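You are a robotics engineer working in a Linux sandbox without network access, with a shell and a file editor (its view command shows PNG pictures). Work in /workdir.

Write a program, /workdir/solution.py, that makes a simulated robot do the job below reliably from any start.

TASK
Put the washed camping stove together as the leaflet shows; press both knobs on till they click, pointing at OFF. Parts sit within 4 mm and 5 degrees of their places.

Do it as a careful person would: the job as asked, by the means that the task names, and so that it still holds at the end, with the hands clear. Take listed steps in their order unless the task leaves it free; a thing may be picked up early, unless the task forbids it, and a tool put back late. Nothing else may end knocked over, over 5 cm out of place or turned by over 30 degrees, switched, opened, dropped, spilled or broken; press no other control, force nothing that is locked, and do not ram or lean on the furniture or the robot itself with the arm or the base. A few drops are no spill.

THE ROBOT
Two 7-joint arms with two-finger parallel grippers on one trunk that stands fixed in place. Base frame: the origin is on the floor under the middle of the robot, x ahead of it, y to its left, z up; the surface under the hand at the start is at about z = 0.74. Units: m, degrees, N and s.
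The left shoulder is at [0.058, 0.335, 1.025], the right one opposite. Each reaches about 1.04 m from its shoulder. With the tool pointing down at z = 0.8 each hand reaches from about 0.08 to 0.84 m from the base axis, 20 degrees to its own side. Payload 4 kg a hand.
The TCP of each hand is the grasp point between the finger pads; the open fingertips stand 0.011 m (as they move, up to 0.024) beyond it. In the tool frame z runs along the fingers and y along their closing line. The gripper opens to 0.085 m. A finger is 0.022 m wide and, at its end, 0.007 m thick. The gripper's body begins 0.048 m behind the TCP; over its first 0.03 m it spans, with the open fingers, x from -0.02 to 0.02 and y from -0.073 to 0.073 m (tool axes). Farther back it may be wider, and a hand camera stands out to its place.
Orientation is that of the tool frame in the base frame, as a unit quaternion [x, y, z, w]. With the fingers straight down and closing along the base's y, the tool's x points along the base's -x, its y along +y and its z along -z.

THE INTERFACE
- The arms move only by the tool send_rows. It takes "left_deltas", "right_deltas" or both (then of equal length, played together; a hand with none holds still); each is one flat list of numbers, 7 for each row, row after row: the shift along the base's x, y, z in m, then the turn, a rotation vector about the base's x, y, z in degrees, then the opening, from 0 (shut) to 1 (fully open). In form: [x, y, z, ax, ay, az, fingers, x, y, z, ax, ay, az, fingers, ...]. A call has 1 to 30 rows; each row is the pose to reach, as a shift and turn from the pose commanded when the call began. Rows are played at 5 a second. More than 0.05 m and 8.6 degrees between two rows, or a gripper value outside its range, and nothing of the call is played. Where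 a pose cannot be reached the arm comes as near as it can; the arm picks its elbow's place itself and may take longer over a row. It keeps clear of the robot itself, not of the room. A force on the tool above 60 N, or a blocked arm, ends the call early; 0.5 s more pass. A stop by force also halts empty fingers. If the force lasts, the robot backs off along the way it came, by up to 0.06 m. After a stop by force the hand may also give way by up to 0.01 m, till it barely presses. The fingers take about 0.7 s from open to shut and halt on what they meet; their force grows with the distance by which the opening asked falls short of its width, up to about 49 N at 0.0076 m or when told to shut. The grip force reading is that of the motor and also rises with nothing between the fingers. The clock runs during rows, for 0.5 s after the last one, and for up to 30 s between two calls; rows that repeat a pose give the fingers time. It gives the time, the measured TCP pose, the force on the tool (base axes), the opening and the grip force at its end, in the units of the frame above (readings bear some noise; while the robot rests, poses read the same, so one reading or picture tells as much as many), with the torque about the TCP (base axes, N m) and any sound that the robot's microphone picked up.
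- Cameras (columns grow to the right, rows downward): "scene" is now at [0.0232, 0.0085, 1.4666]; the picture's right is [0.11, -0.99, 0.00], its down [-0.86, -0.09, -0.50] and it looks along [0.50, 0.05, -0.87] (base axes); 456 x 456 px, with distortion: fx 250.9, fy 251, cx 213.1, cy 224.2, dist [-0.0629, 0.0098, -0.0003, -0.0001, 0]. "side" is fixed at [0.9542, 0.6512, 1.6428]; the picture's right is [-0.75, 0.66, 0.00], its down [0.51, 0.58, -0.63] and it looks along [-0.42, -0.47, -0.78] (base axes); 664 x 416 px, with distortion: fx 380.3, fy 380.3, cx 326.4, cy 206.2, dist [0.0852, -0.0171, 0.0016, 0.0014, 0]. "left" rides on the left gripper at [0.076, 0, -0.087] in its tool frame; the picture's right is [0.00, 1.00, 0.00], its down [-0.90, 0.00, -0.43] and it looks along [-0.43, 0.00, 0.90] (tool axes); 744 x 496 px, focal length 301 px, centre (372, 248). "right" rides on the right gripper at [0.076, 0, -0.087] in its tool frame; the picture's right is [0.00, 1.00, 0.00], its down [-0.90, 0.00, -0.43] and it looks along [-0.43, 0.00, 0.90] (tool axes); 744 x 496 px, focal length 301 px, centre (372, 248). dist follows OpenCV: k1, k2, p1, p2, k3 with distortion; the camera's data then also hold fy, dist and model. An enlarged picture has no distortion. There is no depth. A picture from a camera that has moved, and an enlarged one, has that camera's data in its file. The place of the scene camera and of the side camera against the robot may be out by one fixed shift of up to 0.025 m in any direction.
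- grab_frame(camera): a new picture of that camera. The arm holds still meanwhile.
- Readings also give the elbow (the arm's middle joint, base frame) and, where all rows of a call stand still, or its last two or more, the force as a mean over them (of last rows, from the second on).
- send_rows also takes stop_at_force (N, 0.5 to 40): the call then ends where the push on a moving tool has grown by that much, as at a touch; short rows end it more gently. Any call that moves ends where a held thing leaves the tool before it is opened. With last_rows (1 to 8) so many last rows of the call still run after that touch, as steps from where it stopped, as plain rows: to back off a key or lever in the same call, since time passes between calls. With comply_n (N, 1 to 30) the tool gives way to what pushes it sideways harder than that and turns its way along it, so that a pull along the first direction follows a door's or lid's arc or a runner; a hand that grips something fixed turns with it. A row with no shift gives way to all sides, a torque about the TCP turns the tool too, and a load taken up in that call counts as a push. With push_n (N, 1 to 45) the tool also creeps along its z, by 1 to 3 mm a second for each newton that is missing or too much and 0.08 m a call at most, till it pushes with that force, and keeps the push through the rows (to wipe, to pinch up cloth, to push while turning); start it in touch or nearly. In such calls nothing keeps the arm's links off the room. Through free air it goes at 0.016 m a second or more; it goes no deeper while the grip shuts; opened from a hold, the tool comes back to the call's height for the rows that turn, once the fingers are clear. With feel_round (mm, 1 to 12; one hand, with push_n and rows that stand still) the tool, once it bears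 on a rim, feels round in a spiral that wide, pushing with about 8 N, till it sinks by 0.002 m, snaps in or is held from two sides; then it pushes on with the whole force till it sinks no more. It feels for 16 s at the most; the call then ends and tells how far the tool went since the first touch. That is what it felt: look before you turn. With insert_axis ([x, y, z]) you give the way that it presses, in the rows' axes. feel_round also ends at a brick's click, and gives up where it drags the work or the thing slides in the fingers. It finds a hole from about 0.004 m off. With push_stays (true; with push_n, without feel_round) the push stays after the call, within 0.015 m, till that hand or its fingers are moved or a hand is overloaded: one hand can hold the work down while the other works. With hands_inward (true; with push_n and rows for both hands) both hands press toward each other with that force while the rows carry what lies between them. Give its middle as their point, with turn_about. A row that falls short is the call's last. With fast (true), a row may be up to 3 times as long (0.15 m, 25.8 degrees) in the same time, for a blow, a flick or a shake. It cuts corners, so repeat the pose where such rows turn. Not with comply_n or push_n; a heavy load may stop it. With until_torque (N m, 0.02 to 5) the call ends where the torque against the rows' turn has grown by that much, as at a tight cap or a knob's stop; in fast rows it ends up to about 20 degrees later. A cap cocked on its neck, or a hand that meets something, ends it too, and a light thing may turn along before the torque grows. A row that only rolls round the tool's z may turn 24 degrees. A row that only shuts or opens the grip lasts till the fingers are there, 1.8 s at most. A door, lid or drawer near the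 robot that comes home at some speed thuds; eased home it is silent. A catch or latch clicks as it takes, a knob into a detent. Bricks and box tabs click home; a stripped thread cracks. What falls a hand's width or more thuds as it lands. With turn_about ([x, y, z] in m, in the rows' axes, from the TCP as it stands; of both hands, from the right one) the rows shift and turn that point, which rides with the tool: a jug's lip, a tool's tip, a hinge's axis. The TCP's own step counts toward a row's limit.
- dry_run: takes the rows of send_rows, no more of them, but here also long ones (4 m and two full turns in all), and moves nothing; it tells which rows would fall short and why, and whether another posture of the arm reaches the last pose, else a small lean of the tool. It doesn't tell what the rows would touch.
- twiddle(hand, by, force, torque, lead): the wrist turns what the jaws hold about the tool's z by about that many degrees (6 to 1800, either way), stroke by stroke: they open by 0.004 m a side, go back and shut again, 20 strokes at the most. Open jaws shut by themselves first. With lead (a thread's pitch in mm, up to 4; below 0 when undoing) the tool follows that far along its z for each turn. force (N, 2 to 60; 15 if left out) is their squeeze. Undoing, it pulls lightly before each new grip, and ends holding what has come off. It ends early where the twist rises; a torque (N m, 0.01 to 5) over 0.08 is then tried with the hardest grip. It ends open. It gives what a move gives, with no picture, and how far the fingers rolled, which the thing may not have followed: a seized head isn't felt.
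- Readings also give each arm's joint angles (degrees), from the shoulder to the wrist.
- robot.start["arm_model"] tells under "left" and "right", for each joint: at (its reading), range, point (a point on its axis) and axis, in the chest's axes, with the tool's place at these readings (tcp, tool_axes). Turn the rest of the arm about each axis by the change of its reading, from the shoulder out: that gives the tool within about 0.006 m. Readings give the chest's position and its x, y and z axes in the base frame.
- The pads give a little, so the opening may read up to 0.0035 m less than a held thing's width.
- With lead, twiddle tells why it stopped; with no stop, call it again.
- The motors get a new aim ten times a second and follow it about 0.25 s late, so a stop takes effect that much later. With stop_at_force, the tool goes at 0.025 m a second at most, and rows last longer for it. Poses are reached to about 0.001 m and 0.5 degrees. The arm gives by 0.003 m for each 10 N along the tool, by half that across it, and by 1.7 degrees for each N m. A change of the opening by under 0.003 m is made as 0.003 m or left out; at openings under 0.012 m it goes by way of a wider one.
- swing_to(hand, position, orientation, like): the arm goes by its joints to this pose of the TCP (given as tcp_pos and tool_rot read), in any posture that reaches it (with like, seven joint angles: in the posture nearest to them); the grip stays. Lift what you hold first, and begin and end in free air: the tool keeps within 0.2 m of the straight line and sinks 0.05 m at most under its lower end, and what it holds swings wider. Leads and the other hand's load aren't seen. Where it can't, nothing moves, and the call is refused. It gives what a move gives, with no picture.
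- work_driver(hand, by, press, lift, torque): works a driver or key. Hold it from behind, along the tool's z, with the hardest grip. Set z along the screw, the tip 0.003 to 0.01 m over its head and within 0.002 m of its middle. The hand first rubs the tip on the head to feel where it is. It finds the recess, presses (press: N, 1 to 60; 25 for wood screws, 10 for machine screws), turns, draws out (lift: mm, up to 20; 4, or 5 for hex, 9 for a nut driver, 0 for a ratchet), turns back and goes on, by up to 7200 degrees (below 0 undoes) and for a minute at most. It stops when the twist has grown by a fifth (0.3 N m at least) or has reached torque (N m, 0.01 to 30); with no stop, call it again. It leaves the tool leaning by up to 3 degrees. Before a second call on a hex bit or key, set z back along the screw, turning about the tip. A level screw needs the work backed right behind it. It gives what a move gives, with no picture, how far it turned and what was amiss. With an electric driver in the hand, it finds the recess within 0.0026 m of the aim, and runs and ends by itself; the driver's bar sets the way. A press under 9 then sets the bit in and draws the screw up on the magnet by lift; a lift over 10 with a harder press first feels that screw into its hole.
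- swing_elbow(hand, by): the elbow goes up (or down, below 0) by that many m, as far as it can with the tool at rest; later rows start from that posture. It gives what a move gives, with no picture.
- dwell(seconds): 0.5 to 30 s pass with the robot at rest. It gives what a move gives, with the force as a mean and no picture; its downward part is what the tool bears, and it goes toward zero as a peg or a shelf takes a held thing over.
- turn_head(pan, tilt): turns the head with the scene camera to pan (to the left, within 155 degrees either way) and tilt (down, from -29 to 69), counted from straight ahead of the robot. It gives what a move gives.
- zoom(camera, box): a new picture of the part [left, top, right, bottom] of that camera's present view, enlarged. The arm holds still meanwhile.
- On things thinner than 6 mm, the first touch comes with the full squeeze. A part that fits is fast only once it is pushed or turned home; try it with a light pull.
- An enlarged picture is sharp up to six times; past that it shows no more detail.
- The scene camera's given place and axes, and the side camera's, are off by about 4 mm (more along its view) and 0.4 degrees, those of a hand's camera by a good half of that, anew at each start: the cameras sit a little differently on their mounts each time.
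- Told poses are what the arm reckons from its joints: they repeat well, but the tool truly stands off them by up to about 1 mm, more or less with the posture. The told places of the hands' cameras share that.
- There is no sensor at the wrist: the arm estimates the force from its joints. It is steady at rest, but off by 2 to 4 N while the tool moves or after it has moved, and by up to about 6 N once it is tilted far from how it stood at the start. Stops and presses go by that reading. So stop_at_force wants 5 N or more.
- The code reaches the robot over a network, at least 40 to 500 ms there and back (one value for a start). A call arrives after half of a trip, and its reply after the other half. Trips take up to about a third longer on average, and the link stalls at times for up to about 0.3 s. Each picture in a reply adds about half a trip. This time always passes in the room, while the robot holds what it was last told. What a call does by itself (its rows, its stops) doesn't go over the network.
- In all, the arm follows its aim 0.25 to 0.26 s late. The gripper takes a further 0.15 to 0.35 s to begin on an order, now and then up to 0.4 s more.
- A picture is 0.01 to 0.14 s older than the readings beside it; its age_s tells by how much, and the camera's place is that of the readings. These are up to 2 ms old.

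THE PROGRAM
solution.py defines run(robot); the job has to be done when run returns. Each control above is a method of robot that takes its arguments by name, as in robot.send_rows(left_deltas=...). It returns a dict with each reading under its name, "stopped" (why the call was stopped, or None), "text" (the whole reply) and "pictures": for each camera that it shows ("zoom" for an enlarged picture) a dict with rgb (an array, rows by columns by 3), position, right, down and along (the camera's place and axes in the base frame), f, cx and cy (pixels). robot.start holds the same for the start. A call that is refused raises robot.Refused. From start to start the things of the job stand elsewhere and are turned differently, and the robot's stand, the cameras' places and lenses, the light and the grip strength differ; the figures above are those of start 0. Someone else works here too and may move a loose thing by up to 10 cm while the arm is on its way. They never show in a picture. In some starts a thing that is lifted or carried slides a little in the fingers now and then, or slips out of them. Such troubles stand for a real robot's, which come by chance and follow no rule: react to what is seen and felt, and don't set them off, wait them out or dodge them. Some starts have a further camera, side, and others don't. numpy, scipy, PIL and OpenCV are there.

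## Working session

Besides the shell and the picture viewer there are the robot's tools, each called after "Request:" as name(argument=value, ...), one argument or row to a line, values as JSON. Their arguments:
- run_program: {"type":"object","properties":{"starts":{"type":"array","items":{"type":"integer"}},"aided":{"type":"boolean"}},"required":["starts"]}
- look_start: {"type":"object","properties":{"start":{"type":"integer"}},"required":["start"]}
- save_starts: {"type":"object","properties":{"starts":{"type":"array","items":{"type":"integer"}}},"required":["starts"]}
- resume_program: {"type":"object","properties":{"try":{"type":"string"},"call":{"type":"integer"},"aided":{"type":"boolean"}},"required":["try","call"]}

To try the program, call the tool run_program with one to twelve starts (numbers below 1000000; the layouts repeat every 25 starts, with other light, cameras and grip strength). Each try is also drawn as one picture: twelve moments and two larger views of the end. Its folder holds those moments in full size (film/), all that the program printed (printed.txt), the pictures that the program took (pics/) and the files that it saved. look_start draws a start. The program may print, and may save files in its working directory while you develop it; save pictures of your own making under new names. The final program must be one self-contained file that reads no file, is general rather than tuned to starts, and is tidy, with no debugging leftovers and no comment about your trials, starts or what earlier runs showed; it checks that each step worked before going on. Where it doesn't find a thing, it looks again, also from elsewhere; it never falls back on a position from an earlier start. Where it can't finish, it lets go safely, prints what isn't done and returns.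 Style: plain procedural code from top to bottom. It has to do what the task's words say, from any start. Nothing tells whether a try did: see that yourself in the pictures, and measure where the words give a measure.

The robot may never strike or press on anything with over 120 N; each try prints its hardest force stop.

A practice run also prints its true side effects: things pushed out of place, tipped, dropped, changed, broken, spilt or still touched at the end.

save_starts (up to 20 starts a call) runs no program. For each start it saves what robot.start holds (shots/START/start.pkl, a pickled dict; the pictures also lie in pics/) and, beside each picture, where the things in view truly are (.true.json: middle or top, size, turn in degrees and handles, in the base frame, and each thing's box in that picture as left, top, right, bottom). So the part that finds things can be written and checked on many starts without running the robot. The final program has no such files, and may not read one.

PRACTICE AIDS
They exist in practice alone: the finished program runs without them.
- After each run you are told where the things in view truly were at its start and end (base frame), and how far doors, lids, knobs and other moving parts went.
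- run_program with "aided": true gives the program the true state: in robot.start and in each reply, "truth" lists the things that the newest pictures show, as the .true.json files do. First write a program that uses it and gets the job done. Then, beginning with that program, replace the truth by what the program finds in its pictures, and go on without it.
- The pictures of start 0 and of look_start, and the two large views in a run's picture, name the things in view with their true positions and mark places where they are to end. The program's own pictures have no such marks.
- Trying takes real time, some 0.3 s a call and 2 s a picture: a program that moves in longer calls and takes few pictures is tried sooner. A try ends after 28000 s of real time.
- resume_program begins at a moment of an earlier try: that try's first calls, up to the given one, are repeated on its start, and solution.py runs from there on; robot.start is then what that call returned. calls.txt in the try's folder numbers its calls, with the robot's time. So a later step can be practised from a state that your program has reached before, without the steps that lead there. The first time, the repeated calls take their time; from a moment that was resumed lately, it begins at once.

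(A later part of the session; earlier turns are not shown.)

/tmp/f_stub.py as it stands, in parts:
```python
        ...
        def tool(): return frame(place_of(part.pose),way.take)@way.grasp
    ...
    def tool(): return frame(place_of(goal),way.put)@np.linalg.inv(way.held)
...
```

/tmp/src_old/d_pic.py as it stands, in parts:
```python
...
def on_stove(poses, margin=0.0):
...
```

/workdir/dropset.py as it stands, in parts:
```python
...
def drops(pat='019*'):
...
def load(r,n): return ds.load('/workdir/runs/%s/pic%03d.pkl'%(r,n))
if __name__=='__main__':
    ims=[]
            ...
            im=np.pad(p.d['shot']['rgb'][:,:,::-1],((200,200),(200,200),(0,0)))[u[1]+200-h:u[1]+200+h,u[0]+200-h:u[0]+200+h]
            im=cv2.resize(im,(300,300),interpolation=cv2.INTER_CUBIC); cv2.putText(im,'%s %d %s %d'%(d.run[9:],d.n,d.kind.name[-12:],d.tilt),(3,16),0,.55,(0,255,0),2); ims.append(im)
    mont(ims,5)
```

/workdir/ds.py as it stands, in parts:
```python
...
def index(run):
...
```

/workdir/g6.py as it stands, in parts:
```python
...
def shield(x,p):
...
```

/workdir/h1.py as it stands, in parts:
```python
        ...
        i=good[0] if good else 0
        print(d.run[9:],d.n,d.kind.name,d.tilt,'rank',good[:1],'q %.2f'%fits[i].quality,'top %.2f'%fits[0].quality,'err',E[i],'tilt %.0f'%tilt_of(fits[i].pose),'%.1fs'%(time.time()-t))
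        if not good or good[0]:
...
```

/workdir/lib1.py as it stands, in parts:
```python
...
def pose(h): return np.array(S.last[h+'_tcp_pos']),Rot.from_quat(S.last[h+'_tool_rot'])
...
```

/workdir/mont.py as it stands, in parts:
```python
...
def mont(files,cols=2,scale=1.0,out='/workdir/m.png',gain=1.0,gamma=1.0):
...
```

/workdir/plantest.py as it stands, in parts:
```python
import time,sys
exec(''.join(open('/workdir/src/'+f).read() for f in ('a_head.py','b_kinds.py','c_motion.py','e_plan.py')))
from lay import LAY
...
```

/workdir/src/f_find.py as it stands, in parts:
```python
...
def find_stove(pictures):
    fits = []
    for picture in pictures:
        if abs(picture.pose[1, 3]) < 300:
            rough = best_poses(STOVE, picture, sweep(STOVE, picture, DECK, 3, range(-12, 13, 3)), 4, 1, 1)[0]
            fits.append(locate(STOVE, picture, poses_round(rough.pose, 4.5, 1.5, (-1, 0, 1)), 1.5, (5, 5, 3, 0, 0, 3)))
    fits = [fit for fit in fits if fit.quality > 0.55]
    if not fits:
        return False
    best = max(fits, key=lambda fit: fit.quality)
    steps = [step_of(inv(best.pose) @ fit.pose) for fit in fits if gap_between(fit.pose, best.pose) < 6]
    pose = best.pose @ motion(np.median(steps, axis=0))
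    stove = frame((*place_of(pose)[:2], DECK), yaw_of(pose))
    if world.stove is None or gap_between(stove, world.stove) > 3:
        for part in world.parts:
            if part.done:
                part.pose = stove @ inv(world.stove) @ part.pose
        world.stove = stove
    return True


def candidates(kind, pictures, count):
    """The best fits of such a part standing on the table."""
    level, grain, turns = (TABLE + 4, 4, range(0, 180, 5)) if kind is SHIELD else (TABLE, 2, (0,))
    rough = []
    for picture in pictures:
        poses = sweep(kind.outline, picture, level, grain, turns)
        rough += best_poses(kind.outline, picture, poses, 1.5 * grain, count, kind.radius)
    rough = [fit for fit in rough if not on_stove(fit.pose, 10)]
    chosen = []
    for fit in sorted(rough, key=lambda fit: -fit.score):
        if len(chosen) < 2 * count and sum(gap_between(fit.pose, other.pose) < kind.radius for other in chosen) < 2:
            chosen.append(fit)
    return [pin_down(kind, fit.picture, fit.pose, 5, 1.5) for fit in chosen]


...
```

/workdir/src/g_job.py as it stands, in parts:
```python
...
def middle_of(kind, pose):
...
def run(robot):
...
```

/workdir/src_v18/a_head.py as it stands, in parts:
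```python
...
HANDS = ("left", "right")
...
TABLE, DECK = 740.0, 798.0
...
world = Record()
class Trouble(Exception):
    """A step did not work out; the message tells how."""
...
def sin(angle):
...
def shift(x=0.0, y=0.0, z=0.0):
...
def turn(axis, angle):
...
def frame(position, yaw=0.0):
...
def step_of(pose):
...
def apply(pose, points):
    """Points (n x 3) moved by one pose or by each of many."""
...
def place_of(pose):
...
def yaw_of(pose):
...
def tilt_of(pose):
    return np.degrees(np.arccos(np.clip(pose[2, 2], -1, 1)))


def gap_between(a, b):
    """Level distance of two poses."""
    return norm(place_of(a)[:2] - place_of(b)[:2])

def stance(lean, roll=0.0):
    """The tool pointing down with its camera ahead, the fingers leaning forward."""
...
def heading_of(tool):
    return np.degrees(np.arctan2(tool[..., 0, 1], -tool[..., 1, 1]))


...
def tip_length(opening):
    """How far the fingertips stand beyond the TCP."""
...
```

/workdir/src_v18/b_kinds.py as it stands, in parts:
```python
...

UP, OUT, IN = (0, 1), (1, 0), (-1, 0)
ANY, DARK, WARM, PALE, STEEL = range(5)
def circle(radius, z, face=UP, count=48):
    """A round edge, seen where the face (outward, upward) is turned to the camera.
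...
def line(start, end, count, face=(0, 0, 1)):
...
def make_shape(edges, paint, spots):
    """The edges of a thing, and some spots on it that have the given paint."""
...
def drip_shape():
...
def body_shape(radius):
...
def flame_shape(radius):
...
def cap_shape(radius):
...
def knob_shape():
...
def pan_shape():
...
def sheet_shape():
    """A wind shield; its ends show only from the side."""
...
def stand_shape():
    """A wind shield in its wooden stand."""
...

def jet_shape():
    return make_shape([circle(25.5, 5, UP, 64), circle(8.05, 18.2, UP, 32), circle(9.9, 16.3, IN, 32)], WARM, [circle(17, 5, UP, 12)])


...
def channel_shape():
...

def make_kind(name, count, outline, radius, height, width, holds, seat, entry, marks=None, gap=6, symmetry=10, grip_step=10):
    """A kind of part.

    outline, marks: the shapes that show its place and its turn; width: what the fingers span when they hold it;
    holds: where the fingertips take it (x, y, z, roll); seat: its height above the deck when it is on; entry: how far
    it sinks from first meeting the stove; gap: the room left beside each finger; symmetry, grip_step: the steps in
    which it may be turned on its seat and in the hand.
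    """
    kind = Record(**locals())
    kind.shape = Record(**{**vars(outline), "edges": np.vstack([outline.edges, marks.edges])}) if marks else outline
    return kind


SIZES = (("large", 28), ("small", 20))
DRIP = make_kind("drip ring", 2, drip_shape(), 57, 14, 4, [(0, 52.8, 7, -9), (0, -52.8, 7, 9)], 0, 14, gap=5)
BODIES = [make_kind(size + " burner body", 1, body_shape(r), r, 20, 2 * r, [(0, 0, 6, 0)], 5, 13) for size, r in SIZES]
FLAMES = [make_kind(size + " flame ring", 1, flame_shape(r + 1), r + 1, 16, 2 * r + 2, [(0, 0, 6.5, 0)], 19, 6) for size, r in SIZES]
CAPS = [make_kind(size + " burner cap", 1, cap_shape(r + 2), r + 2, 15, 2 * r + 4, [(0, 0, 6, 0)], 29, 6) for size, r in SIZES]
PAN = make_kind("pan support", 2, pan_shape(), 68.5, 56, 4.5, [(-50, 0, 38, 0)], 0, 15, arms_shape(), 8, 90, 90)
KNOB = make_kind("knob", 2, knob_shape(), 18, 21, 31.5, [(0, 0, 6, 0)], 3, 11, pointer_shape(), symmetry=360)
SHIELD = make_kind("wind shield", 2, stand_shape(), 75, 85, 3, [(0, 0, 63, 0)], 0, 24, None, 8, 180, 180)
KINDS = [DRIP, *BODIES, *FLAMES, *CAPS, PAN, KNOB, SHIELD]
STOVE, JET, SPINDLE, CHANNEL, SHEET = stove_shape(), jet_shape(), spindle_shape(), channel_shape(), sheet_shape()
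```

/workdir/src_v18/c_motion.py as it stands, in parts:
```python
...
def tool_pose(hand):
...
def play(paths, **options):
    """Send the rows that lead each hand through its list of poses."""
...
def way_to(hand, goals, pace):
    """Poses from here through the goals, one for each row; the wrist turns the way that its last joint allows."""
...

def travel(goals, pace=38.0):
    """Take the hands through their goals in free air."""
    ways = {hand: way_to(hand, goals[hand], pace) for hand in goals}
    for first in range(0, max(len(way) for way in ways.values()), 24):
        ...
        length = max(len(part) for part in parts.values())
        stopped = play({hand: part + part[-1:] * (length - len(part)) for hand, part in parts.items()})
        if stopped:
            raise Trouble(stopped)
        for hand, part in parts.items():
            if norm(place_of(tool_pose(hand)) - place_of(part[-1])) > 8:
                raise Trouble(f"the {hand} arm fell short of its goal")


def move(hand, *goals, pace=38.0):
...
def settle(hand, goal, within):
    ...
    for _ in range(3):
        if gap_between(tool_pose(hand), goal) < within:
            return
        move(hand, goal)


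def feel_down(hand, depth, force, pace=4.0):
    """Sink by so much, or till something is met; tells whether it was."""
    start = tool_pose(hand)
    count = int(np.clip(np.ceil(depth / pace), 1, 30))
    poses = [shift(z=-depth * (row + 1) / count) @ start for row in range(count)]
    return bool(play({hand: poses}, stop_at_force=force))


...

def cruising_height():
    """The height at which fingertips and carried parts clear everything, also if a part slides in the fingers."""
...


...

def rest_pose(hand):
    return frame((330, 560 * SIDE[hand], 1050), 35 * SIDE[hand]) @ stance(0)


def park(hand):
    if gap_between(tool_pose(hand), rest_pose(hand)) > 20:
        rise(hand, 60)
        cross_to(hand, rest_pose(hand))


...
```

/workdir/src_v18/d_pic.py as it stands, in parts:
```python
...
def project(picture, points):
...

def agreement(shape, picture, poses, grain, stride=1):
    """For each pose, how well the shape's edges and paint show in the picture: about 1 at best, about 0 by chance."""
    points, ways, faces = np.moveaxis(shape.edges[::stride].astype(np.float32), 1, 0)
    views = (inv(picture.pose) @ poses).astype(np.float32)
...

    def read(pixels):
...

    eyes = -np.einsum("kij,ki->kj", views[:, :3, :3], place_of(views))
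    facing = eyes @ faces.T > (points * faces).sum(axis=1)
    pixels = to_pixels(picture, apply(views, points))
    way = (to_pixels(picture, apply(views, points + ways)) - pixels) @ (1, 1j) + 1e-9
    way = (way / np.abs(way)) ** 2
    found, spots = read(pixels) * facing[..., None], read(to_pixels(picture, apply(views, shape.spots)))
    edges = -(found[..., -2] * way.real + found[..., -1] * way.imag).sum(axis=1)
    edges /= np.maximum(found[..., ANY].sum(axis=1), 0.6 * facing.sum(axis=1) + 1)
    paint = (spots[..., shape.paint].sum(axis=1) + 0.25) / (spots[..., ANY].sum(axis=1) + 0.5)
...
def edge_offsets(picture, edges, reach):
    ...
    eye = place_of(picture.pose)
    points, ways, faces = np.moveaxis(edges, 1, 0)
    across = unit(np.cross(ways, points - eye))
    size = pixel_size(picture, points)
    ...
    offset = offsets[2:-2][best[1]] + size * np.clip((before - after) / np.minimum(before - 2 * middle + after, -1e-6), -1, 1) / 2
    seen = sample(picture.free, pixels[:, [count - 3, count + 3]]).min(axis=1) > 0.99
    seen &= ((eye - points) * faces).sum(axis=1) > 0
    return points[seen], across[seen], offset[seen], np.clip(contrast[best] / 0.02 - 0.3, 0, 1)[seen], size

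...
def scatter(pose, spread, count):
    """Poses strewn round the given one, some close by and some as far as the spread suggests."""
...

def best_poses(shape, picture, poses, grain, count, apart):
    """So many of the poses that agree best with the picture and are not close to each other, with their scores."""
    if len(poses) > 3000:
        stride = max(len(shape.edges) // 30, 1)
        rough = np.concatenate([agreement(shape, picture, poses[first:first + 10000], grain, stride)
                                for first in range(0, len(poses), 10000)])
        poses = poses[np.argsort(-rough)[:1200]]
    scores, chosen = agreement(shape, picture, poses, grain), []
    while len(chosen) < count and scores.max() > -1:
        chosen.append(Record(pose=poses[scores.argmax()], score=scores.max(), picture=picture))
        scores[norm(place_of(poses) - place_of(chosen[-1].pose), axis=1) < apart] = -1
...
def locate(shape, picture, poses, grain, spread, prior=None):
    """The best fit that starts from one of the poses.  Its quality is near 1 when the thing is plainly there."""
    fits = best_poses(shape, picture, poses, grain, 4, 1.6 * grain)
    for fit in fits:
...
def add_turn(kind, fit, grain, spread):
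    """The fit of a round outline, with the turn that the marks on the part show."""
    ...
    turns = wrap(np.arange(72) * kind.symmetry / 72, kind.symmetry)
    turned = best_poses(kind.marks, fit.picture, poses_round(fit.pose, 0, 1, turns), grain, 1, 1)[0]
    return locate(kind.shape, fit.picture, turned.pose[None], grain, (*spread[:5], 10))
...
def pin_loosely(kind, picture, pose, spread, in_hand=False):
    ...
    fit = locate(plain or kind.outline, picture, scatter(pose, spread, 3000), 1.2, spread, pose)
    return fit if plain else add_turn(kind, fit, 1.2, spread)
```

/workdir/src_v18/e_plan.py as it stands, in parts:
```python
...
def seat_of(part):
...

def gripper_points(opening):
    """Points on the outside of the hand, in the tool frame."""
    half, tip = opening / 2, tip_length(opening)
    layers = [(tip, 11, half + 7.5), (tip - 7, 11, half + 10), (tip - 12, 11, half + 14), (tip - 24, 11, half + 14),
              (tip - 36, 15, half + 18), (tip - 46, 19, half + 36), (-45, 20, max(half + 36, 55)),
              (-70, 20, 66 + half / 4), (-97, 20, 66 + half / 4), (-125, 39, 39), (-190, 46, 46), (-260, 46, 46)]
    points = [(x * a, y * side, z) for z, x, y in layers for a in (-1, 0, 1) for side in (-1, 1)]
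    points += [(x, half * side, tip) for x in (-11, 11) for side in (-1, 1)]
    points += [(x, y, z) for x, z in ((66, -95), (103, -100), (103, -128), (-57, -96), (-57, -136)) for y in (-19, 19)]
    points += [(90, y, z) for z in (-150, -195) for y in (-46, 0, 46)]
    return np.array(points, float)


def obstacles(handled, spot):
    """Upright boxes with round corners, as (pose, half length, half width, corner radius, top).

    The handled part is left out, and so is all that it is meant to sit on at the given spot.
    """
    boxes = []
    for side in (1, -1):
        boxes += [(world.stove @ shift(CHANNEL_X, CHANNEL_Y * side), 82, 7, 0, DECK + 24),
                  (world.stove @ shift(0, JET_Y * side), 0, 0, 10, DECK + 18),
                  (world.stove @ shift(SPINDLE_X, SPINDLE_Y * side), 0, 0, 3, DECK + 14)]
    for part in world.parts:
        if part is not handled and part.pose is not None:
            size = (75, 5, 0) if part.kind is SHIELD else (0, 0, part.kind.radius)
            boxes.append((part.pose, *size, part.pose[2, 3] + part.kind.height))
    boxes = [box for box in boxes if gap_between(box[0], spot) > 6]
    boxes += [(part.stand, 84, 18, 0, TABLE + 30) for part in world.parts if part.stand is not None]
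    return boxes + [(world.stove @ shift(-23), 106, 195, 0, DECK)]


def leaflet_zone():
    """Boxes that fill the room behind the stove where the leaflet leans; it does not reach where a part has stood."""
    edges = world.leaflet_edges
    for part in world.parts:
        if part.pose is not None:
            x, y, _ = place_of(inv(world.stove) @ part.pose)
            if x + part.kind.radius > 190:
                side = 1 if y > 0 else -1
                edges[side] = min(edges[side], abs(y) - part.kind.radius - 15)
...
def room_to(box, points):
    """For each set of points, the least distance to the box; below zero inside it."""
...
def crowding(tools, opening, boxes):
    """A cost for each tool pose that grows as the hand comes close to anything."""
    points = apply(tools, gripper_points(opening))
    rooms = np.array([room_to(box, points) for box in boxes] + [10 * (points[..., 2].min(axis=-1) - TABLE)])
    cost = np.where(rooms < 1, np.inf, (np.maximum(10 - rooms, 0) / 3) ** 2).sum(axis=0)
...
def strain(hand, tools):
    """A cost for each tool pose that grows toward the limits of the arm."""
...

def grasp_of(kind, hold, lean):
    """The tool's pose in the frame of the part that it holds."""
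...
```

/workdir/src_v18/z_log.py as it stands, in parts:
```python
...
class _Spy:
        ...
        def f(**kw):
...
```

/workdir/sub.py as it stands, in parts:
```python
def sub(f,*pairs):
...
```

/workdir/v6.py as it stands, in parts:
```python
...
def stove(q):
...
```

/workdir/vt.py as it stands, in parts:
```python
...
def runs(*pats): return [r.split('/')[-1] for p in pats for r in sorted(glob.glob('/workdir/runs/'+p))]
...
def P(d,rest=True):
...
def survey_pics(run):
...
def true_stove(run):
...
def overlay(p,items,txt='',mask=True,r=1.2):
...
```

```bash
cd /workdir && ./build.sh && python3 - <<'E'
from sub import sub
sub('b_kinds.py',
('''UP, OUT, IN = (0, 1), (1, 0), (-1, 0)''','''UP, DOWN, OUT, IN = (0, 1), (0, -1), (1, 0), (-1, 0)'''),
('''def jet_shape():''','''def plate_shape():
    """The whole outline of a wind shield."""
    corners = np.array([(-75, 0, 0), (75, 0, 0), (75, 0, 67.5), (57.5, 0, 85), (-57.5, 0, 85), (-75, 0, 67.5)])
    edges = [line(start, end, int(norm(end - start) / 7) + 5, (0, side, 0))
             for start, end in zip(corners, np.roll(corners, 1, axis=0)) for side in (1, -1)]
    return make_shape(edges, STEEL, [line((-60, 0, z), (60, 0, z), 4) for z in (15, 70)])


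def solid_shape(paint, bottom, top, *circles):
    """A small round part as it shows from any side: its two outer rims (radius, z), and the circles on its faces."""
    rims = [(*bottom, DOWN), (*bottom, OUT), (*top, OUT), (*top, UP)]
    edges = [circle(radius, z, face, int(1.6 * radius) + 6) for radius, z, face in rims + list(circles)]
    return make_shape(edges, paint, [circle(0.75 * top[0], (bottom[1] + top[1]) / 2, UP, 12)])


def jet_shape():'''),
('''def make_kind(name, count, outline, radius,''','''def make_kind(name, count, outline, solid, radius,'''),
('''    outline, marks: the shapes that show its place and its turn; width: what the fingers span when they hold it;
    holds: where the fingertips take it (x, y, z, roll); seat: its height above the deck when it is on; entry: how far
    it sinks from first meeting the stove; gap: the room left beside each finger; symmetry, grip_step: the steps in
    which it may be turned on its seat and in the hand.
''','''    outline, marks: the shapes that show its place and its turn; solid: the one that shows it when it has tumbled;
    width: what the fingers span when they hold it; holds: where the fingertips take it (x, y, z, roll); seat: its
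    height above the deck when it is on; entry: how far it sinks from first meeting the stove; gap: the room left
    beside each finger; symmetry, grip_step: the steps in which it may be turned on its seat and in the hand.
'''),
('''if marks else outline
''','''if marks else outline
    kind.solid = solid or kind.shape
'''),
('''drip_shape(), 57,''','''drip_shape(), None, 57,'''),
('''BODIES = [make_kind(size + " burner body", 1, body_shape(r), r,''','''BODIES = [make_kind(size + " burner body", 1, body_shape(r),
                    solid_shape(STEEL, (r - 0.1, 0), (r - 0.5, 19.7), (15.9, 20, UP), (10.4, 13.5, UP), (10.4, 0, DOWN)),
                    r,'''),
('''flame_shape(r + 1), r + 1,''','''flame_shape(r + 1),
                    solid_shape(WARM, (r + 0.9, 5.6), (r + 0.9, 16), (12.9, 16, UP), (15.4, 0, DOWN), (12.9, 0, DOWN)),
                    r + 1,'''),
('''cap_shape(r + 2), r + 2,''','''cap_shape(r + 2), solid_shape(DARK, (r + 2, 5.6), (r + 2, 12.1), (12.4, 0, DOWN)),
                  r + 2,'''),
('''pan_shape(), 68.5,''','''pan_shape(), None, 68.5,'''),
('''knob_shape(), 18,''','''knob_shape(), solid_shape(DARK, (17.9, 0), (15, 20.3), (3.3, 0, DOWN)),
                 18,'''),
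('''stand_shape(), 75,''','''stand_shape(), plate_shape(), 75,'''))
sub('d_pic.py',
('''def best_poses(shape, picture, poses, grain, count, apart):
    """So many of the poses that agree best with the picture and are not close to each other, with their scores."""
''','''def best_poses(shape, pictures, poses, grain, count, apart):
    """So many of the poses that agree best with the pictures and are not close to each other, with their scores."""
    def score(some, stride=1):
        return np.mean([agreement(shape, picture, some, grain, stride) for picture in pictures], axis=0)

'''),
('''[agreement(shape, picture, poses[first:first + 10000], grain, stride)
                                for first''','''[score(poses[first:first + 10000], stride) for first'''),
('''agreement(shape, picture, poses, grain), []''','''score(poses), []'''),
('''score=scores.max(), picture=picture))''','''score=scores.max(), picture=pictures[0]))'''),
('''best_poses(shape, picture, poses, grain, 4,''','''best_poses(shape, [picture], poses, grain, 4,'''),
('''best_poses(kind.marks, fit.picture,''','''best_poses(kind.marks, [fit.picture],'''))
sub('f_find.py',('best_poses(STOVE, picture,','best_poses(STOVE, [picture],'),('best_poses(kind.outline, picture,','best_poses(kind.outline, [picture],'))
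E
cat > h2.py <<'E'
from dropset import *
def strewn(kind,spot,reach,N):
    rng=np.random.default_rng(0)
    usual=(90,) if kind is SHIELD else (0,) if kind.radius>50 else (0,90,180)
    tilt=rng.choice(usual,N)+rng.normal(size=N)*rng.choice((0,15,45) if kind.radius>50 else (0,0,18),N)
    own=rng.uniform(-180,180,N) if kind is not SHIELD else rng.normal(size=N)*rng.choice((0,0,12),N)
    poses=np.tile(np.eye(4),(N,1,1))
    poses[:,:3,:3]=Rotation.from_euler('ZXZ',np.c_[rng.uniform(-180,180,N),tilt,own],degrees=True).as_matrix()
    poses[:,:2,3]=spot[:2]+rng.normal(size=(N,2))*reach
    poses=poses@shift(z=-kind.height/2)
    pts=kind.solid.edges[::5,0]
    low=(poses[:,2,:3]@pts.T).min(1)
    on=on_stove(poses@shift(z=kind.height/2),-5)
    poses[:,2,3]=np.where(on,DECK+rng.uniform(0,22,N),TABLE+rng.choice((0,0,0,6),N))-low
    return poses
def hunt(kind,pictures,spot,reach,N):
    poses=strewn(kind,spot,reach,N); mid=shift(z=kind.height/2); shape=kind.solid
    for grain,keep in zip((2+kind.radius/14)*np.array([1,.75,.55,.4]),(60,30,12,6)):
        best=best_poses(shape,pictures,poses,grain,keep,grain)
        a=np.degrees(grain/kind.radius)*.8
        poses=np.concatenate([scatter(b.pose@mid,np.array([.7*grain]*3+[a]*3),9000//keep) for b in best])@inv(mid)
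    fits=best_poses(shape,pictures,poses,1.5,4,8)
    return fits
if __name__=='__main__':
    ims=[];ok=0;n=0
    for d in drops('020*'):
        if sys.argv[1] not in d.kind.name or d.rel[2]<-100: continue
        ps=[P(load(d.run,d.n-i)) for i in (1,0,2)]; c=apply(world.stove,d.rel[None])[0]; t=time.time(); p=ps[0]
        if d.tilt==0 and d.rel[2]<-40: continue
        fits=hunt(d.kind,ps,apply(world.stove,d.at[None])[0],55,int(sys.argv[2]))
        E=[middle_of(d.kind,f.pose)-c for f in fits]
        good=[i for i,(e,f) in enumerate(zip(E,fits)) if norm(e)<8 and abs(tilt_of(f.pose)-d.tilt)<20]
        n+=1; ok+=bool(good) and good[0]==0
        i=good[0] if good else 0
        others=[f.score for e,f in zip(E,fits) if norm(e)>20]
        print(d.run[9:],d.n,d.kind.name[:13],d.tilt,'d%.0f'%norm((d.rel-d.at)[:2]),'rank',good[:1],'s %.2f'%fits[i].score,'other %.2f'%max(others+[0]),E[i].round(),'tilt %.0f'%tilt_of(fits[i].pose),'%.0fs'%(time.time()-t))
        if not good or good[0]:
            im=overlay(p,[(d.kind.solid,fits[0].pose)]+([(d.kind.solid,fits[i].pose)] if i else []),mask=False,r=.6); u=project(p,c[None])[0].astype(int); h=120
            cv2.drawMarker(im,tuple(map(int,u)),(0,0,255),markerSize=8)
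            im=cv2.resize(np.pad(im,((400,400),(400,400),(0,0)))[u[1]+400-h:u[1]+400+h,u[0]+400-h:u[0]+400+h],(300,300)); cv2.putText(im,'%s %d %s %d'%(d.run[9:],d.n,d.kind.name[-12:],d.tilt),(3,16),0,.55,(0,255,0),2); ims.append(im)
    print(ok,n)
    if ims: mont(ims[:25],5)
E
OMP_NUM_THREADS=1 python3 h2.py '' 200000
```

```text
11 27 small burner  0 d14 rank [0] s 0.85 other 0.00 [ 1.  0. -2.] tilt 2 4s
11 31 large flame r 0 d12 rank [0] s 0.78 other 0.00 [ 1.  1. -1.] tilt 6 4s
11 35 small flame r 0 d18 rank [0] s 0.76 other 0.00 [ 1. -0. -1.] tilt 3 4s
11 39 large burner  180 d99 rank [] s 0.96 other 0.00 [ 1.  1. -7.] tilt 2 3s
14 23 large burner  21 d28 rank [0] s 0.81 other 0.00 [-1.  2. -0.] tilt 20 3s
14 27 small burner  5 d10 rank [0] s 0.91 other 0.00 [-1.  1. -1.] tilt 6 3s
14 31 large flame r 180 d109 rank [] s 0.94 other 0.00 [-2. -0. -5.] tilt 1 4s
14 35 small flame r 180 d43 rank [] s 0.93 other 0.00 [-1.  1. -4.] tilt 4 4s
14 39 large burner  180 d94 rank [] s 0.97 other 0.00 [ 0.  1. -6.] tilt 4 4s
14 43 small burner  180 d46 rank [] s 0.97 other 0.00 [-1.  1. -6.] tilt 5 4s
14 47 pan support 7 d2 rank [0] s 0.69 other 0.00 [-0. -1.  1.] tilt 6 5s
14 51 pan support 0 d6 rank [0] s 0.83 other 0.00 [-1. -0. -0.] tilt 1 5s
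14 97 wind shield 90 d67 rank [0] s 0.77 other 0.00 [ 0.  0. -4.] tilt 90 3s
14 101 wind shield 85 d39 rank [0] s 0.84 other 0.00 [-2.  2. -4.] tilt 83 3s
17 29 large flame r 0 d11 rank [0] s 0.80 other 0.00 [-2.  1. -1.] tilt 2 4s
17 36 large burner  180 d236 rank [] s 0.95 other 0.00 [ 0. -0. -5.] tilt 5 3s
17 64 wind shield 97 d25 rank [0] s 0.81 other 0.00 [ 0. -2. -3.] tilt 99 3s
19 47 pan support 8 d5 rank [0] s 0.71 other 0.00 [0. 0. 1.] tilt 8 5s
19 54 knob 90 d70 rank [] s 0.83 other 0.83 [ 69. -26.  57.] tilt 4 4s
19 58 wind shield 90 d67 rank [0] s 0.79 other 0.00 [ 2.  1. -5.] tilt 89 3s
19 62 wind shield 80 d63 rank [0] s 0.78 other 0.00 [ 1.  0. -1.] tilt 81 3s
3 20 drip ring 65 d23 rank [0] s 0.74 other 0.00 [1. 1. 1.] tilt 65 4s
3 27 small burner  8 d28 rank [0] s 0.80 other 0.00 [-1.  2.  0.] tilt 6 4s
3 34 small flame r 29 d22 rank [0] s 0.75 other 0.00 [ 0. -0. -0.] tilt 28 4s
3 45 pan support 111 d108 rank [] s 0.64 other 0.64 [  4. -45.  16.] tilt 68 5s
3 49 pan support 42 d39 rank [0] s 0.73 other 0.00 [-0.  0.  0.] tilt 43 5s
3 59 wind shield 90 d43 rank [0] s 0.78 other 0.00 [0. 1. 1.] tilt 90 3s
3 63 wind shield 90 d46 rank [0] s 0.85 other 0.00 [ 1.  2. -0.] tilt 92 3s
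4 20 drip ring 67 d18 rank [0] s 0.78 other 0.00 [-1. -0.  1.] tilt 67 3s
4 24 large burner  90 d18 rank [] s 0.61 other 0.61 [  19. -160.   -2.] tilt 106 4s
4 28 small burner  8 d28 rank [0] s 0.77 other 0.00 [ 0.  0. -0.] tilt 4 4s
4 32 large flame r 34 d6 rank [0] s 0.73 other 0.00 [-0.  1. -0.] tilt 33 4s
4 36 small flame r 0 d13 rank [0] s 0.71 other 0.00 [-0.  1. -1.] tilt 6 4s
4 40 large burner  115 d41 rank [0] s 0.73 other 0.00 [ 0. -3. -3.] tilt 126 4s
4 44 small burner  180 d148 rank [] s 0.89 other 0.00 [-1.  2. -7.] tilt 5 4s
4 48 pan support 14 d69 rank [0] s 0.77 other 0.00 [-0.  1.  1.] tilt 13 5s
4 52 pan support 45 d5 rank [0] s 0.77 other 0.00 [-1. -0. -0.] tilt 45 5s
4 60 knob 90 d32 rank [] s 0.81 other 0.81 [-19.  25.  -3.] tilt 4 4s
4 64 wind shield 90 d38 rank [0] s 0.84 other 0.00 [-1.  0.  1.] tilt 90 3s
4 68 wind shield 90 d57 rank [0] s 0.71 other 0.00 [-0.  1.  0.] tilt 91 3s
6 25 large burner  19 d15 rank [0] s 0.85 other 0.00 [ 0. -0. -1.] tilt 20 4s
6 32 large flame r 16 d28 rank [] s 0.74 other 0.74 [ 83. -32. -27.] tilt 11 4s
6 46 pan support 7 d23 rank [0] s 0.79 other 0.00 [ 1. -1. -1.] tilt 7 4s
6 50 pan support 7 d13 rank [0] s 0.75 other 0.00 [-0. -1.  1.] tilt 7 5s
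6 58 knob 90 d81 rank [] s 0.75 other 0.75 [-39.  -4.  -3.] tilt 2 4s
6 63 wind shield 82 d44 rank [0] s 0.80 other 0.00 [ 1. -1. -4.] tilt 79 3s
6 67 wind shield 90 d44 rank [0] s 0.81 other 0.00 [-1. -1.  0.] tilt 88 3s
9 17 drip ring 64 d16 rank [0] s 0.79 other 0.00 [-2.  0.  1.] tilt 64 3s
9 24 large burner  10 d3 rank [0] s 0.82 other 0.00 [ 0. -0. -1.] tilt 9 4s
9 28 small burner  8 d13 rank [0] s 0.87 other 0.00 [ 1. -1.  0.] tilt 8 4s
9 32 large flame r 180 d53 rank [] s 0.92 other 0.00 [ 1.  0. -3.] tilt 0 4s
9 36 small flame r 14 d22 rank [0] s 0.69 other 0.00 [ 1. -1. -1.] tilt 12 4s
9 40 large burner  31 d18 rank [0] s 0.88 other 0.00 [-1.  1. -2.] tilt 32 4s
9 44 small burner  180 d67 rank [] s 0.88 other 0.00 [ 2. -1. -5.] tilt 6 4s
9 48 pan support 8 d66 rank [0] s 0.78 other 0.00 [-1. -1. -1.] tilt 9 5s
9 52 pan support 41 d50 rank [0] s 0.75 other 0.00 [ 1. -0.  1.] tilt 41 5s
9 62 knob 180 d32 rank [] s 0.88 other 0.88 [-3. 96.  2.] tilt 1 4s
9 66 wind shield 76 d41 rank [0] s 0.74 other 0.00 [-0.  2. -3.] tilt 74 3s
9 70 wind shield 90 d5 rank [0] s 0.79 other 0.00 [ 4. -1. -2.] tilt 89 3s
43 59
```

```bash
cd /workdir && cat > h3.py <<'E'
from vt import *
EDGE=make_shape([line((0,-120,0),(0,120,0),60)],ANY,[line((0,-100,0),(0,100,0),4)])
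ims=[]
for run in runs('018*','020*'):
    ps=survey_pics(run); S=true_stove(run); 
    if S is None: continue
    out=[]
    for p in ps[:2]:
        xs=np.arange(-400,-130,1.)
        poses=np.array([frame((S[0,3]+x,p.pose[1,3],TABLE)) for x in xs])
        sc=agreement(EDGE,p,poses,1.5)
        pk=[(int(xs[i]),round(float(sc[i]),2)) for i in range(1,len(xs)-1) if sc[i]>.45 and sc[i]>=sc[max(i-3,0):i+4].max() and sc[i]>sc[i-1]]
        out.append(pk[::-1][:3])
    print(run,S[:2,3],out)
    if len(ims)<8 and hash(run)%2: ims.append(overlay(ps[0],[],mask=False))
mont(ims[:6],3,.66)
E
python3 h3.py
```

```text
018_start105 [623. -50.] [[(-282, 0.95), (-293, 0.54), (-313, 0.5)], [(-281, 0.94), (-292, 0.48), (-350, 0.55)]]
018_start108 [724.  50.] [[(-283, 0.96), (-296, 0.71), (-316, 0.74)], [(-283, 0.95), (-297, 0.76), (-318, 0.71)]]
018_start110 [723. -50.] [[(-283, 0.95), (-298, 0.64), (-318, 0.74)], [(-283, 0.95), (-298, 0.69), (-318, 0.75)]]
018_start112 [674.  50.] [[(-283, 0.9), (-307, 0.5), (-327, 0.53)], [(-284, 0.95), (-307, 0.58), (-327, 0.51)]]
018_start114 [ 723. -100.] [[(-283, 0.96), (-297, 0.65), (-317, 0.69)], [(-283, 0.95), (-297, 0.78), (-317, 0.77)]]
018_start115 [724. 100.] [[(-283, 0.96), (-299, 0.74), (-319, 0.77)], [(-286, 0.96), (-299, 0.76), (-319, 0.76)]]
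018_start117 [724.  50.] [[(-282, 0.95), (-297, 0.69), (-317, 0.74)], [(-284, 0.95), (-298, 0.83), (-318, 0.78)]]
018_start118 [723.  50.] [[(-285, 0.94), (-299, 0.74), (-320, 0.76)], [(-281, 0.95), (-297, 0.68), (-317, 0.72)]]
018_start119 [774.  50.] [[(-285, 0.95), (-293, 0.64), (-312, 0.61)], [(-283, 0.95), (-289, 0.66), (-309, 0.6)]]
018_start13 [724. 100.] [[(-284, 0.66), (-298, 0.63), (-318, 0.79)], [(-284, 0.95), (-298, 0.65), (-319, 0.76)]]
018_start23 [673. -50.] [[(-283, 0.95), (-304, 0.63), (-324, 0.59)], [(-283, 0.95), (-306, 0.57), (-327, 0.55)]]
018_start7 [ 673. -100.] [[(-281, 0.95), (-304, 0.54), (-325, 0.54)], [(-284, 0.88), (-304, 0.58), (-324, 0.54)]]
020_start11 [723.   0.] [[(-282, 0.95), (-296, 0.66), (-316, 0.69)], [(-282, 0.95), (-296, 0.64), (-316, 0.59)]]
020_start14 [ 723. -100.] [[(-283, 0.95), (-298, 0.54), (-318, 0.65)], [(-285, 0.95), (-300, 0.65), (-320, 0.72)]]
020_start17 [724.  50.] [[(-285, 0.96), (-297, 0.7), (-318, 0.7)], [(-284, 0.95), (-296, 0.68), (-316, 0.65)]]
020_start19 [773.  50.] [[(-282, 0.96), (-292, 0.66), (-311, 0.59)], [(-281, 0.95), (-287, 0.67), (-307, 0.68)]]
020_start3 [ 723. -100.] [[(-283, 0.96), (-297, 0.69), (-318, 0.71)], [(-283, 0.95), (-296, 0.67), (-317, 0.71)]]
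020_start4 [673.   0.] [[(-284, 0.95), (-307, 0.6), (-329, 0.61)], [(-283, 0.95), (-306, 0.65), (-326, 0.62)]]
020_start6 [673.   0.] [[(-282, 0.95), (-305, 0.67), (-326, 0.64)], [(-282, 0.95), (-307, 0.62), (-329, 0.54)]]
020_start9 [ 673. -100.] [[(-283, 0.95), (-307, 0.5), (-328, 0.48)], [(-282, 0.95), (-305, 0.58), (-326, 0.51)]]
```

View /workdir/m.png

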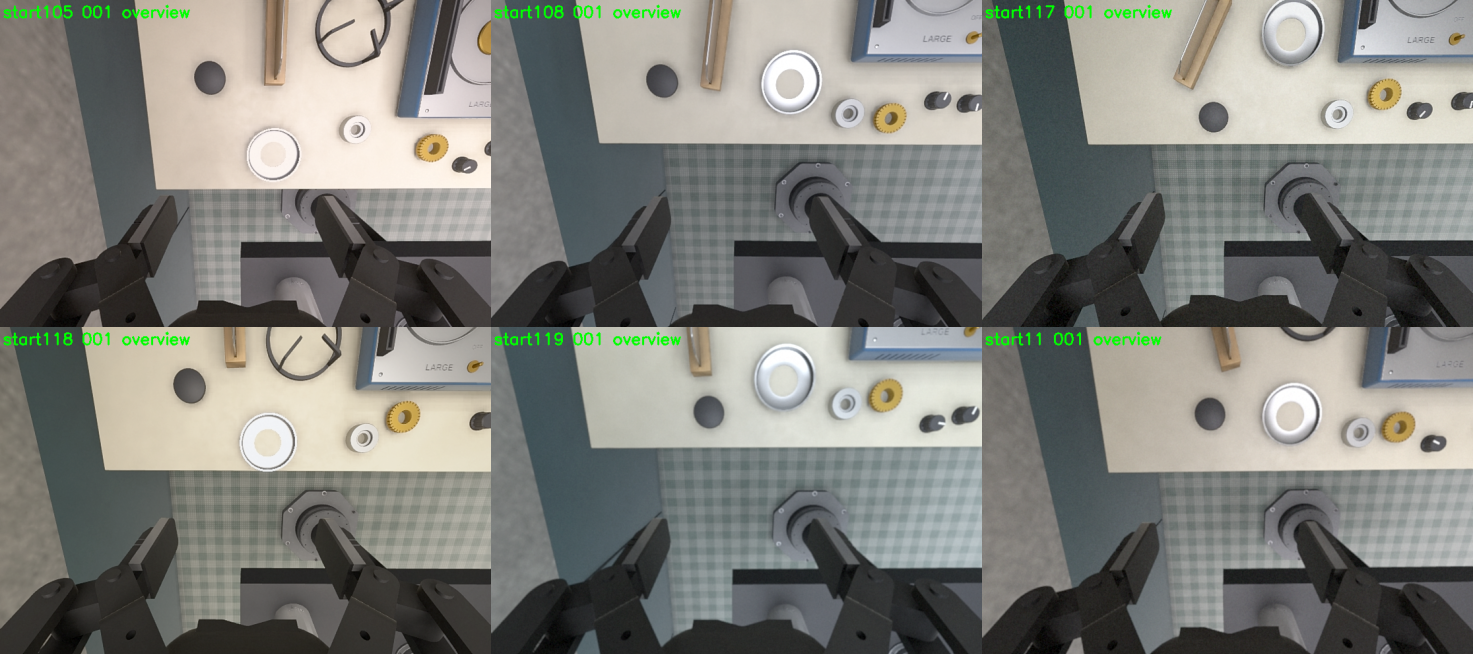

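```bash
cd /workdir && python3 - <<'E'
from sub import sub
# ---- head
sub('a_head.py',
('''    return np.degrees(np.arccos(np.clip(pose[2, 2], -1, 1)))
''','''    return np.degrees(np.arccos(np.clip(pose[2, 2], -1, 1)))


def angle_between(a, b):
    return norm(step_of(inv(a) @ b)[3:])
'''),
('''    return np.degrees(np.arctan2(tool[..., 0, 1], -tool[..., 1, 1]))''','''    """The tool's turn about the upright, its lean left aside."""
    return np.degrees(np.arctan2(tool[..., 0, 1] + tool[..., 1, 0], tool[..., 0, 0] - tool[..., 1, 1]))'''))
# ---- kinds
sub('b_kinds.py',
('''channel_shape(), sheet_shape()
''','''channel_shape(), sheet_shape()
TABLE_EDGE = make_shape([line((0, -550, 0), (0, 550, 0), 110)], ANY, [line((0, -500, 0), (0, 500, 0), 10)])
SHIELD_CORNER = (-56, 0, 58, 0)
FINGERTIPS = make_kind("fingertips", 0, plate_shape(), None, 0, 0, 0, [(0, 0, 3, 0)], 0, 0, gap=0, symmetry=360)


def middle_of(kind, pose):
    return place_of(pose @ shift(z=kind.height / 2))


def heights_of(kind, pose):
    """The heights of the points of a part, for one pose or for each of many."""
    return pose[..., 2, :3] @ kind.solid.edges[::3, 0].T + pose[..., 2, 3:]


def turned_over(kind):
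    return shift(z=kind.height) @ turn("x", 180)


def can_roll(kind):
    return kind.radius < 50


def stands_on_table(kind, pose):
    return abs(pose[2, 3] - TABLE - (4 if kind is SHIELD else 0)) < 2 and tilt_of(pose) < 1
'''))
# ---- motion
sub('c_motion.py',
('''def travel(goals, pace=38.0):
    """Take the hands through their goals in free air."""''','''def travel(goals, pace=38.0, **options):
    """Take the hands through their goals."""'''),
('''for hand, part in parts.items()})
        if stopped:''','''for hand, part in parts.items()}, **options)
        if stopped:'''),
('''> 8:
                raise Trouble(f"the {hand} arm''','''> (25 if options else 8):
                raise Trouble(f"the {hand} arm'''),
('''        if gap_between(tool_pose(hand), goal) < within:''','''        if gap_between(tool_pose(hand), goal) < within:'''),
('''def feel_down(hand, depth, force, pace=4.0):
    """Sink by so much, or till something is met; tells whether it was."""
    start = tool_pose(hand)
    count = int(np.clip(np.ceil(depth / pace), 1, 30))
    poses = [shift(z=-depth * (row + 1) / count) @ start for row in range(count)]
    return bool(play({hand: poses}, stop_at_force=force))
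''','''def feel_along(hand, step, force, pace=4.0):
    """Shift by the step, or till something is met; tells whether it was."""
    start = tool_pose(hand)
    count = int(np.clip(np.ceil(norm(step) / pace), 1, 30))
    poses = [shift(*step * (row + 1) / count) @ start for row in range(count)]
    return bool(play({hand: poses}, stop_at_force=force))


def feel_down(hand, depth, force, pace=4.0):
    return feel_along(hand, np.array([0, 0, -depth]), force, pace)
'''))
s=open('src/c_motion.py').read()
a=s.index('def cruising_height'); b=s.index('def rest_pose')
s=s[:a]+'''def gripper_points(opening):
    """Points on the outside of the hand, in the tool frame."""
    half, tip = opening / 2, tip_length(opening)
    layers = [(tip, 11, half + 7.5), (tip - 7, 11, half + 10), (tip - 12, 11, half + 14), (tip - 24, 11, half + 14),
              (tip - 36, 15, half + 18), (tip - 46, 19, half + 36), (-45, 20, max(half + 36, 55)),
              (-70, 20, 66 + half / 4), (-97, 20, 66 + half / 4), (-125, 39, 39), (-190, 46, 46), (-260, 46, 46)]
    points = [(x * a, y * side, z) for z, x, y in layers for a in (-1, 0, 1) for side in (-1, 1)]
    points += [(x, half * side, tip) for x in (-11, 11) for side in (-1, 1)]
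    points += [(x, y, z) for x, z in ((66, -95), (103, -100), (103, -128), (-57, -96), (-57, -136)) for y in (-19, 19)]
    points += [(90, y, z) for z in (-150, -195) for y in (-46, 0, 46)]
    return np.array(points, float)


def cruising_height():
    """The height at which hands and carried parts clear everything, also if a part slides in the fingers."""
    return max([heights_of(part.kind, part.pose).max() for part in world.parts if part.pose is not None] + [TABLE + 89]) + 25


def sag_of(hand, tool):
    """How far the hand, or the part that it holds, would hang below cruising height in this pose."""
    lowest = apply(tool, gripper_points(world.opening[hand]))[:, 2].min()
    if world.carried and world.carried.hand == hand:
        lowest = min(lowest, heights_of(world.carried.part.kind, tool @ world.carried.held).min())
    return cruising_height() - lowest


def aloft(hand, tool):
    return shift(z=sag_of(hand, tool)) @ tool


def rise(hand, extra=0.0):
    """Straight up to cruising height, or so much higher."""
    goal = shift(z=extra) @ aloft(hand, tool_pose(hand))
    # After a push the arm's aim lies lower than the hand, so the first try may end short.
    for _ in range(2):
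        if goal[2, 3] - tool_pose(hand)[2, 3] > 2:
            stopped = play({hand: way_to(hand, [goal], 25.0)})
            if stopped:
                raise Trouble(stopped)


def cross_to(hand, goal, pace=38.0):
    """Over the table to the goal, passing in front of the leaflet, and higher up if the hand dips as it turns."""
    start, goals = tool_pose(hand), []
    limit = world.stove[0, 3] + 20
    if abs(start[1, 3] - goal[1, 3]) > 60:
        goals = [shift(x=limit - end[0, 3]) @ end for end in (start, goal) if end[0, 3] > limit + 30]
    sag = max(sag_of(hand, pose) for pose in way_to(hand, [*goals, goal], pace))
    if sag > 8:
        goals = [shift(z=sag) @ pose for pose in (start, *goals, goal)]
    move(hand, *goals, goal, pace=pace)


'''+s[b:]
s=s.replace('rise(hand, 60)\n        cross_to','rise(hand, 40)\n        cross_to')
open('src/c_motion.py','w').write(s)
# ---- pictures
sub('d_pic.py',
('''def agreement(shape, picture, poses, grain, stride=1):''','''def facing(edges, eyes):
    """Which of the edges are turned to a camera at this place in the shape's own frame, or to each of many."""
    return eyes @ edges[:, 2].T > (edges[:, 0] * edges[:, 2]).sum(axis=1)


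def agreement(shape, picture, poses, grain, stride=1):'''),
('''    points, ways, faces = np.moveaxis(shape.edges[::stride].astype(np.float32), 1, 0)''','''    points, ways, _ = np.moveaxis(shape.edges[::stride].astype(np.float32), 1, 0)'''),
('''    eyes = -np.einsum("kij,ki->kj", views[:, :3, :3], place_of(views))
    facing = eyes @ faces.T > (points * faces).sum(axis=1)
''','''    shown = facing(shape.edges[::stride], -np.einsum("kij,ki->kj", views[:, :3, :3], place_of(views)))
'''),
('''read(pixels) * facing[..., None]''','''read(pixels) * shown[..., None]'''),
('''0.6 * facing.sum(axis=1)''','''0.6 * shown.sum(axis=1)'''),
('''    points, ways, faces = np.moveaxis(edges, 1, 0)
    across''','''    points, ways, _ = np.moveaxis(edges, 1, 0)
    across'''),
('''.min(axis=1) > 0.99
    seen &= ((eye - points) * faces).sum(axis=1) > 0
''','''.min(axis=1) > 0.99
    seen &= facing(edges, eye)
'''),
('''    return fit if plain else add_turn(kind, fit, 1.2, spread)
''','''    return fit if plain else add_turn(kind, fit, 1.2, spread)


def pin_tumbled(kind, picture, pose):
    """The fit of a part in any attitude.  Of a small part's two ways up, that one wins which explains more edges."""
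    spread, fits = (3, 3, 3, 6, 6, 0) if can_roll(kind) else (3, 3, 3, 3, 3, 0 if kind is DRIP else 3), []
    middle = shift(z=kind.height / 2)
    for guess in (pose, pose @ turned_over(kind))[:1 + can_roll(kind)]:
        fit = locate(kind.solid, picture, scatter(guess @ middle, spread, 3000) @ inv(middle), 1.2, spread, guess)
        fit.evidence = facing(kind.solid.edges, place_of(inv(fit.pose) @ picture.pose)).sum() * (fit.quality - 0.4)
        fits.append(fit)
    return max(fits, key=lambda fit: fit.evidence)
'''))
# ---- plan
s=open('src/e_plan.py').read()
a=s.index('def gripper_points'); b=s.index('def obstacles'); s=s[:a]+s[b:]
a=s.index('def grasp_of')
s=s[:a]+'''def grasps_for(part):
    """The ways in which the fingers can take the part as it lies, with the tool's pose in the part's frame."""
    kind, tilt = part.kind, tilt_of(part.pose)
    holds, leans, way_up = kind.holds, range(0, 46, 5), np.eye(4)
    if tilt > 10 and kind is SHIELD:
        holds, leans = holds + [SHIELD_CORNER], range(0, 76, 5)
    elif tilt > 10:
        leans, way_up = sorted(range(-60, 61, 5), key=abs), turned_over(kind) if tilt > 120 else way_up
    return [Record(hold=(x, y, z), lean=abs(lean),
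                   grasp=way_up @ shift(x, y, z) @ stance(lean, roll) @ shift(8 * sin(lean), 0, -tip_length(kind.width)))
            for lean in leans for x, y, z, roll in holds]


def plan(part, goal):
    """The cheapest way to take the part and put it down at the goal, or None.

    It names the hand, the tool's pose in the part's frame, and the turn that the part gets against the goal.
    """
    kind, best, height = part.kind, None, cruising_height()
    angles = np.arange(0, 360, 10)
    spins = np.array([turn("z", angle) for angle in angles])
    fitting = ((angles[:, None] - angles) % kind.symmetry == 0) & (angles[:, None] % kind.grip_step == 0)
    ends = [(end, obstacles(part, end), shift(z=height - heights_of(kind, end).min()), kind.width + 2 * gap)
            for end, gap in ((part.pose, kind.gap), (goal, 4))]
    for option in grasps_for(part):
        if best and option.lean / 8 > best.cost:
            break
        grasps = spins @ option.grasp
        tight = [crowding(end @ grasps, opening, nearby) for end, nearby, _, opening in ends]
        for hand in HANDS:
            costs = [np.maximum(strain(hand, end @ grasps), strain(hand, up @ end @ grasps)) for end, _, up, _ in ends]
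            total = np.where(fitting, (tight[0] + costs[0])[:, None] + tight[1] + costs[1], np.inf)
            total += option.lean / 8 + (option.lean / 25) ** 4
            first, last = np.unravel_index(np.argmin(total), total.shape)
            if total[first, last] < (best.cost if best else np.inf):
                best = Record(cost=total[first, last], part=part, hand=hand, hold=option.hold, lean=option.lean,
                              grasp=grasps[first], goal=goal, spin=turn("z", angles[last] - angles[first]))
    return best


def cheapest(ways):
    return min(filter(None, ways), key=lambda way: way.cost, default=None)


def plan_way_home(part):
    """The way to put the part back on the table: upright, or if it is upside down, tipped halfway back."""
    for tilt in (0, 75)[:1 + can_roll(part.kind)]:
        goals = [frame(place_of(part.home), yaw) @ turn("y", tilt) for yaw in range(0, 360, 60)]
        way = cheapest(plan(part, shift(z=TABLE - heights_of(part.kind, goal).min()) @ goal if tilt else goal) for goal in goals)
        if way:
            return way
    return None


def plan_slide(part):
    """The level shifts by which a lying shield gets past everything to stand out over the table's front edge."""
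    here = part.pose
    points = apply(here, SHIELD.solid.edges[::3, 0] * (1, 1, 1))
    boxes = obstacles(part, shift())
    forward = world.table_edge + 24 - middle_of(SHIELD, here)[0]
    options = []
    for along in range(-240, 241, 60):
        end = shift(forward, along, TABLE + 1.5 - middle_of(SHIELD, here)[2]) @ here
        way = plan(Record(kind=SHIELD, pose=end), seat_of(part)) if abs(end[1, 3] - world.stove[1, 3]) < 520 else None
        for aside in range(-100, 101, 20) if way else ():
            steps = np.array([(0, 0, 0), (0, aside, 0), (forward, aside, 0), (forward, along, 0)])
            track = np.concatenate([np.linspace(a, b, int(norm(b - a) / 10) + 1) for a, b in zip(steps, steps[1:])])
            rubbing = sum(np.maximum(8 - room_to(box, points + track[:, None]), 0).sum() for box in boxes)
            options.append(Record(cost=way.cost + rubbing / 4 + len(track) / 8, steps=steps))
    return cheapest(options)


'''
s=s.replace('''    rooms = np.array([room_to(box, points) for box in boxes] + [10 * (points[..., 2].min(axis=-1) - TABLE)])''','''    off_table = np.maximum(10 * (points[..., 2] - TABLE), world.table_edge - points[..., 0]).min(axis=-1)
    rooms = np.array([room_to(box, points) for box in boxes] + [off_table])''')
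s=s.replace('''            size = (75, 5, 0) if part.kind is SHIELD else (0, 0, part.kind.radius)
            boxes.append((part.pose, *size, part.pose[2, 3] + part.kind.height))''','''            size = (75, 5, 0) if part.kind is SHIELD else (0, 0, part.kind.radius)
            boxes.append((frame(middle_of(part.kind, part.pose), yaw_of(part.pose)), *size, heights_of(part.kind, part.pose).max() + 1))''')
open('src/e_plan.py','w').write(s)
E
grep -n "handled" src/e_plan.py
```

```text
13:def obstacles(handled, spot):
16:    The handled part is left out, and so is all that it is meant to sit on at the given spot.
24:        if part is not handled and part.pose is not None:
```

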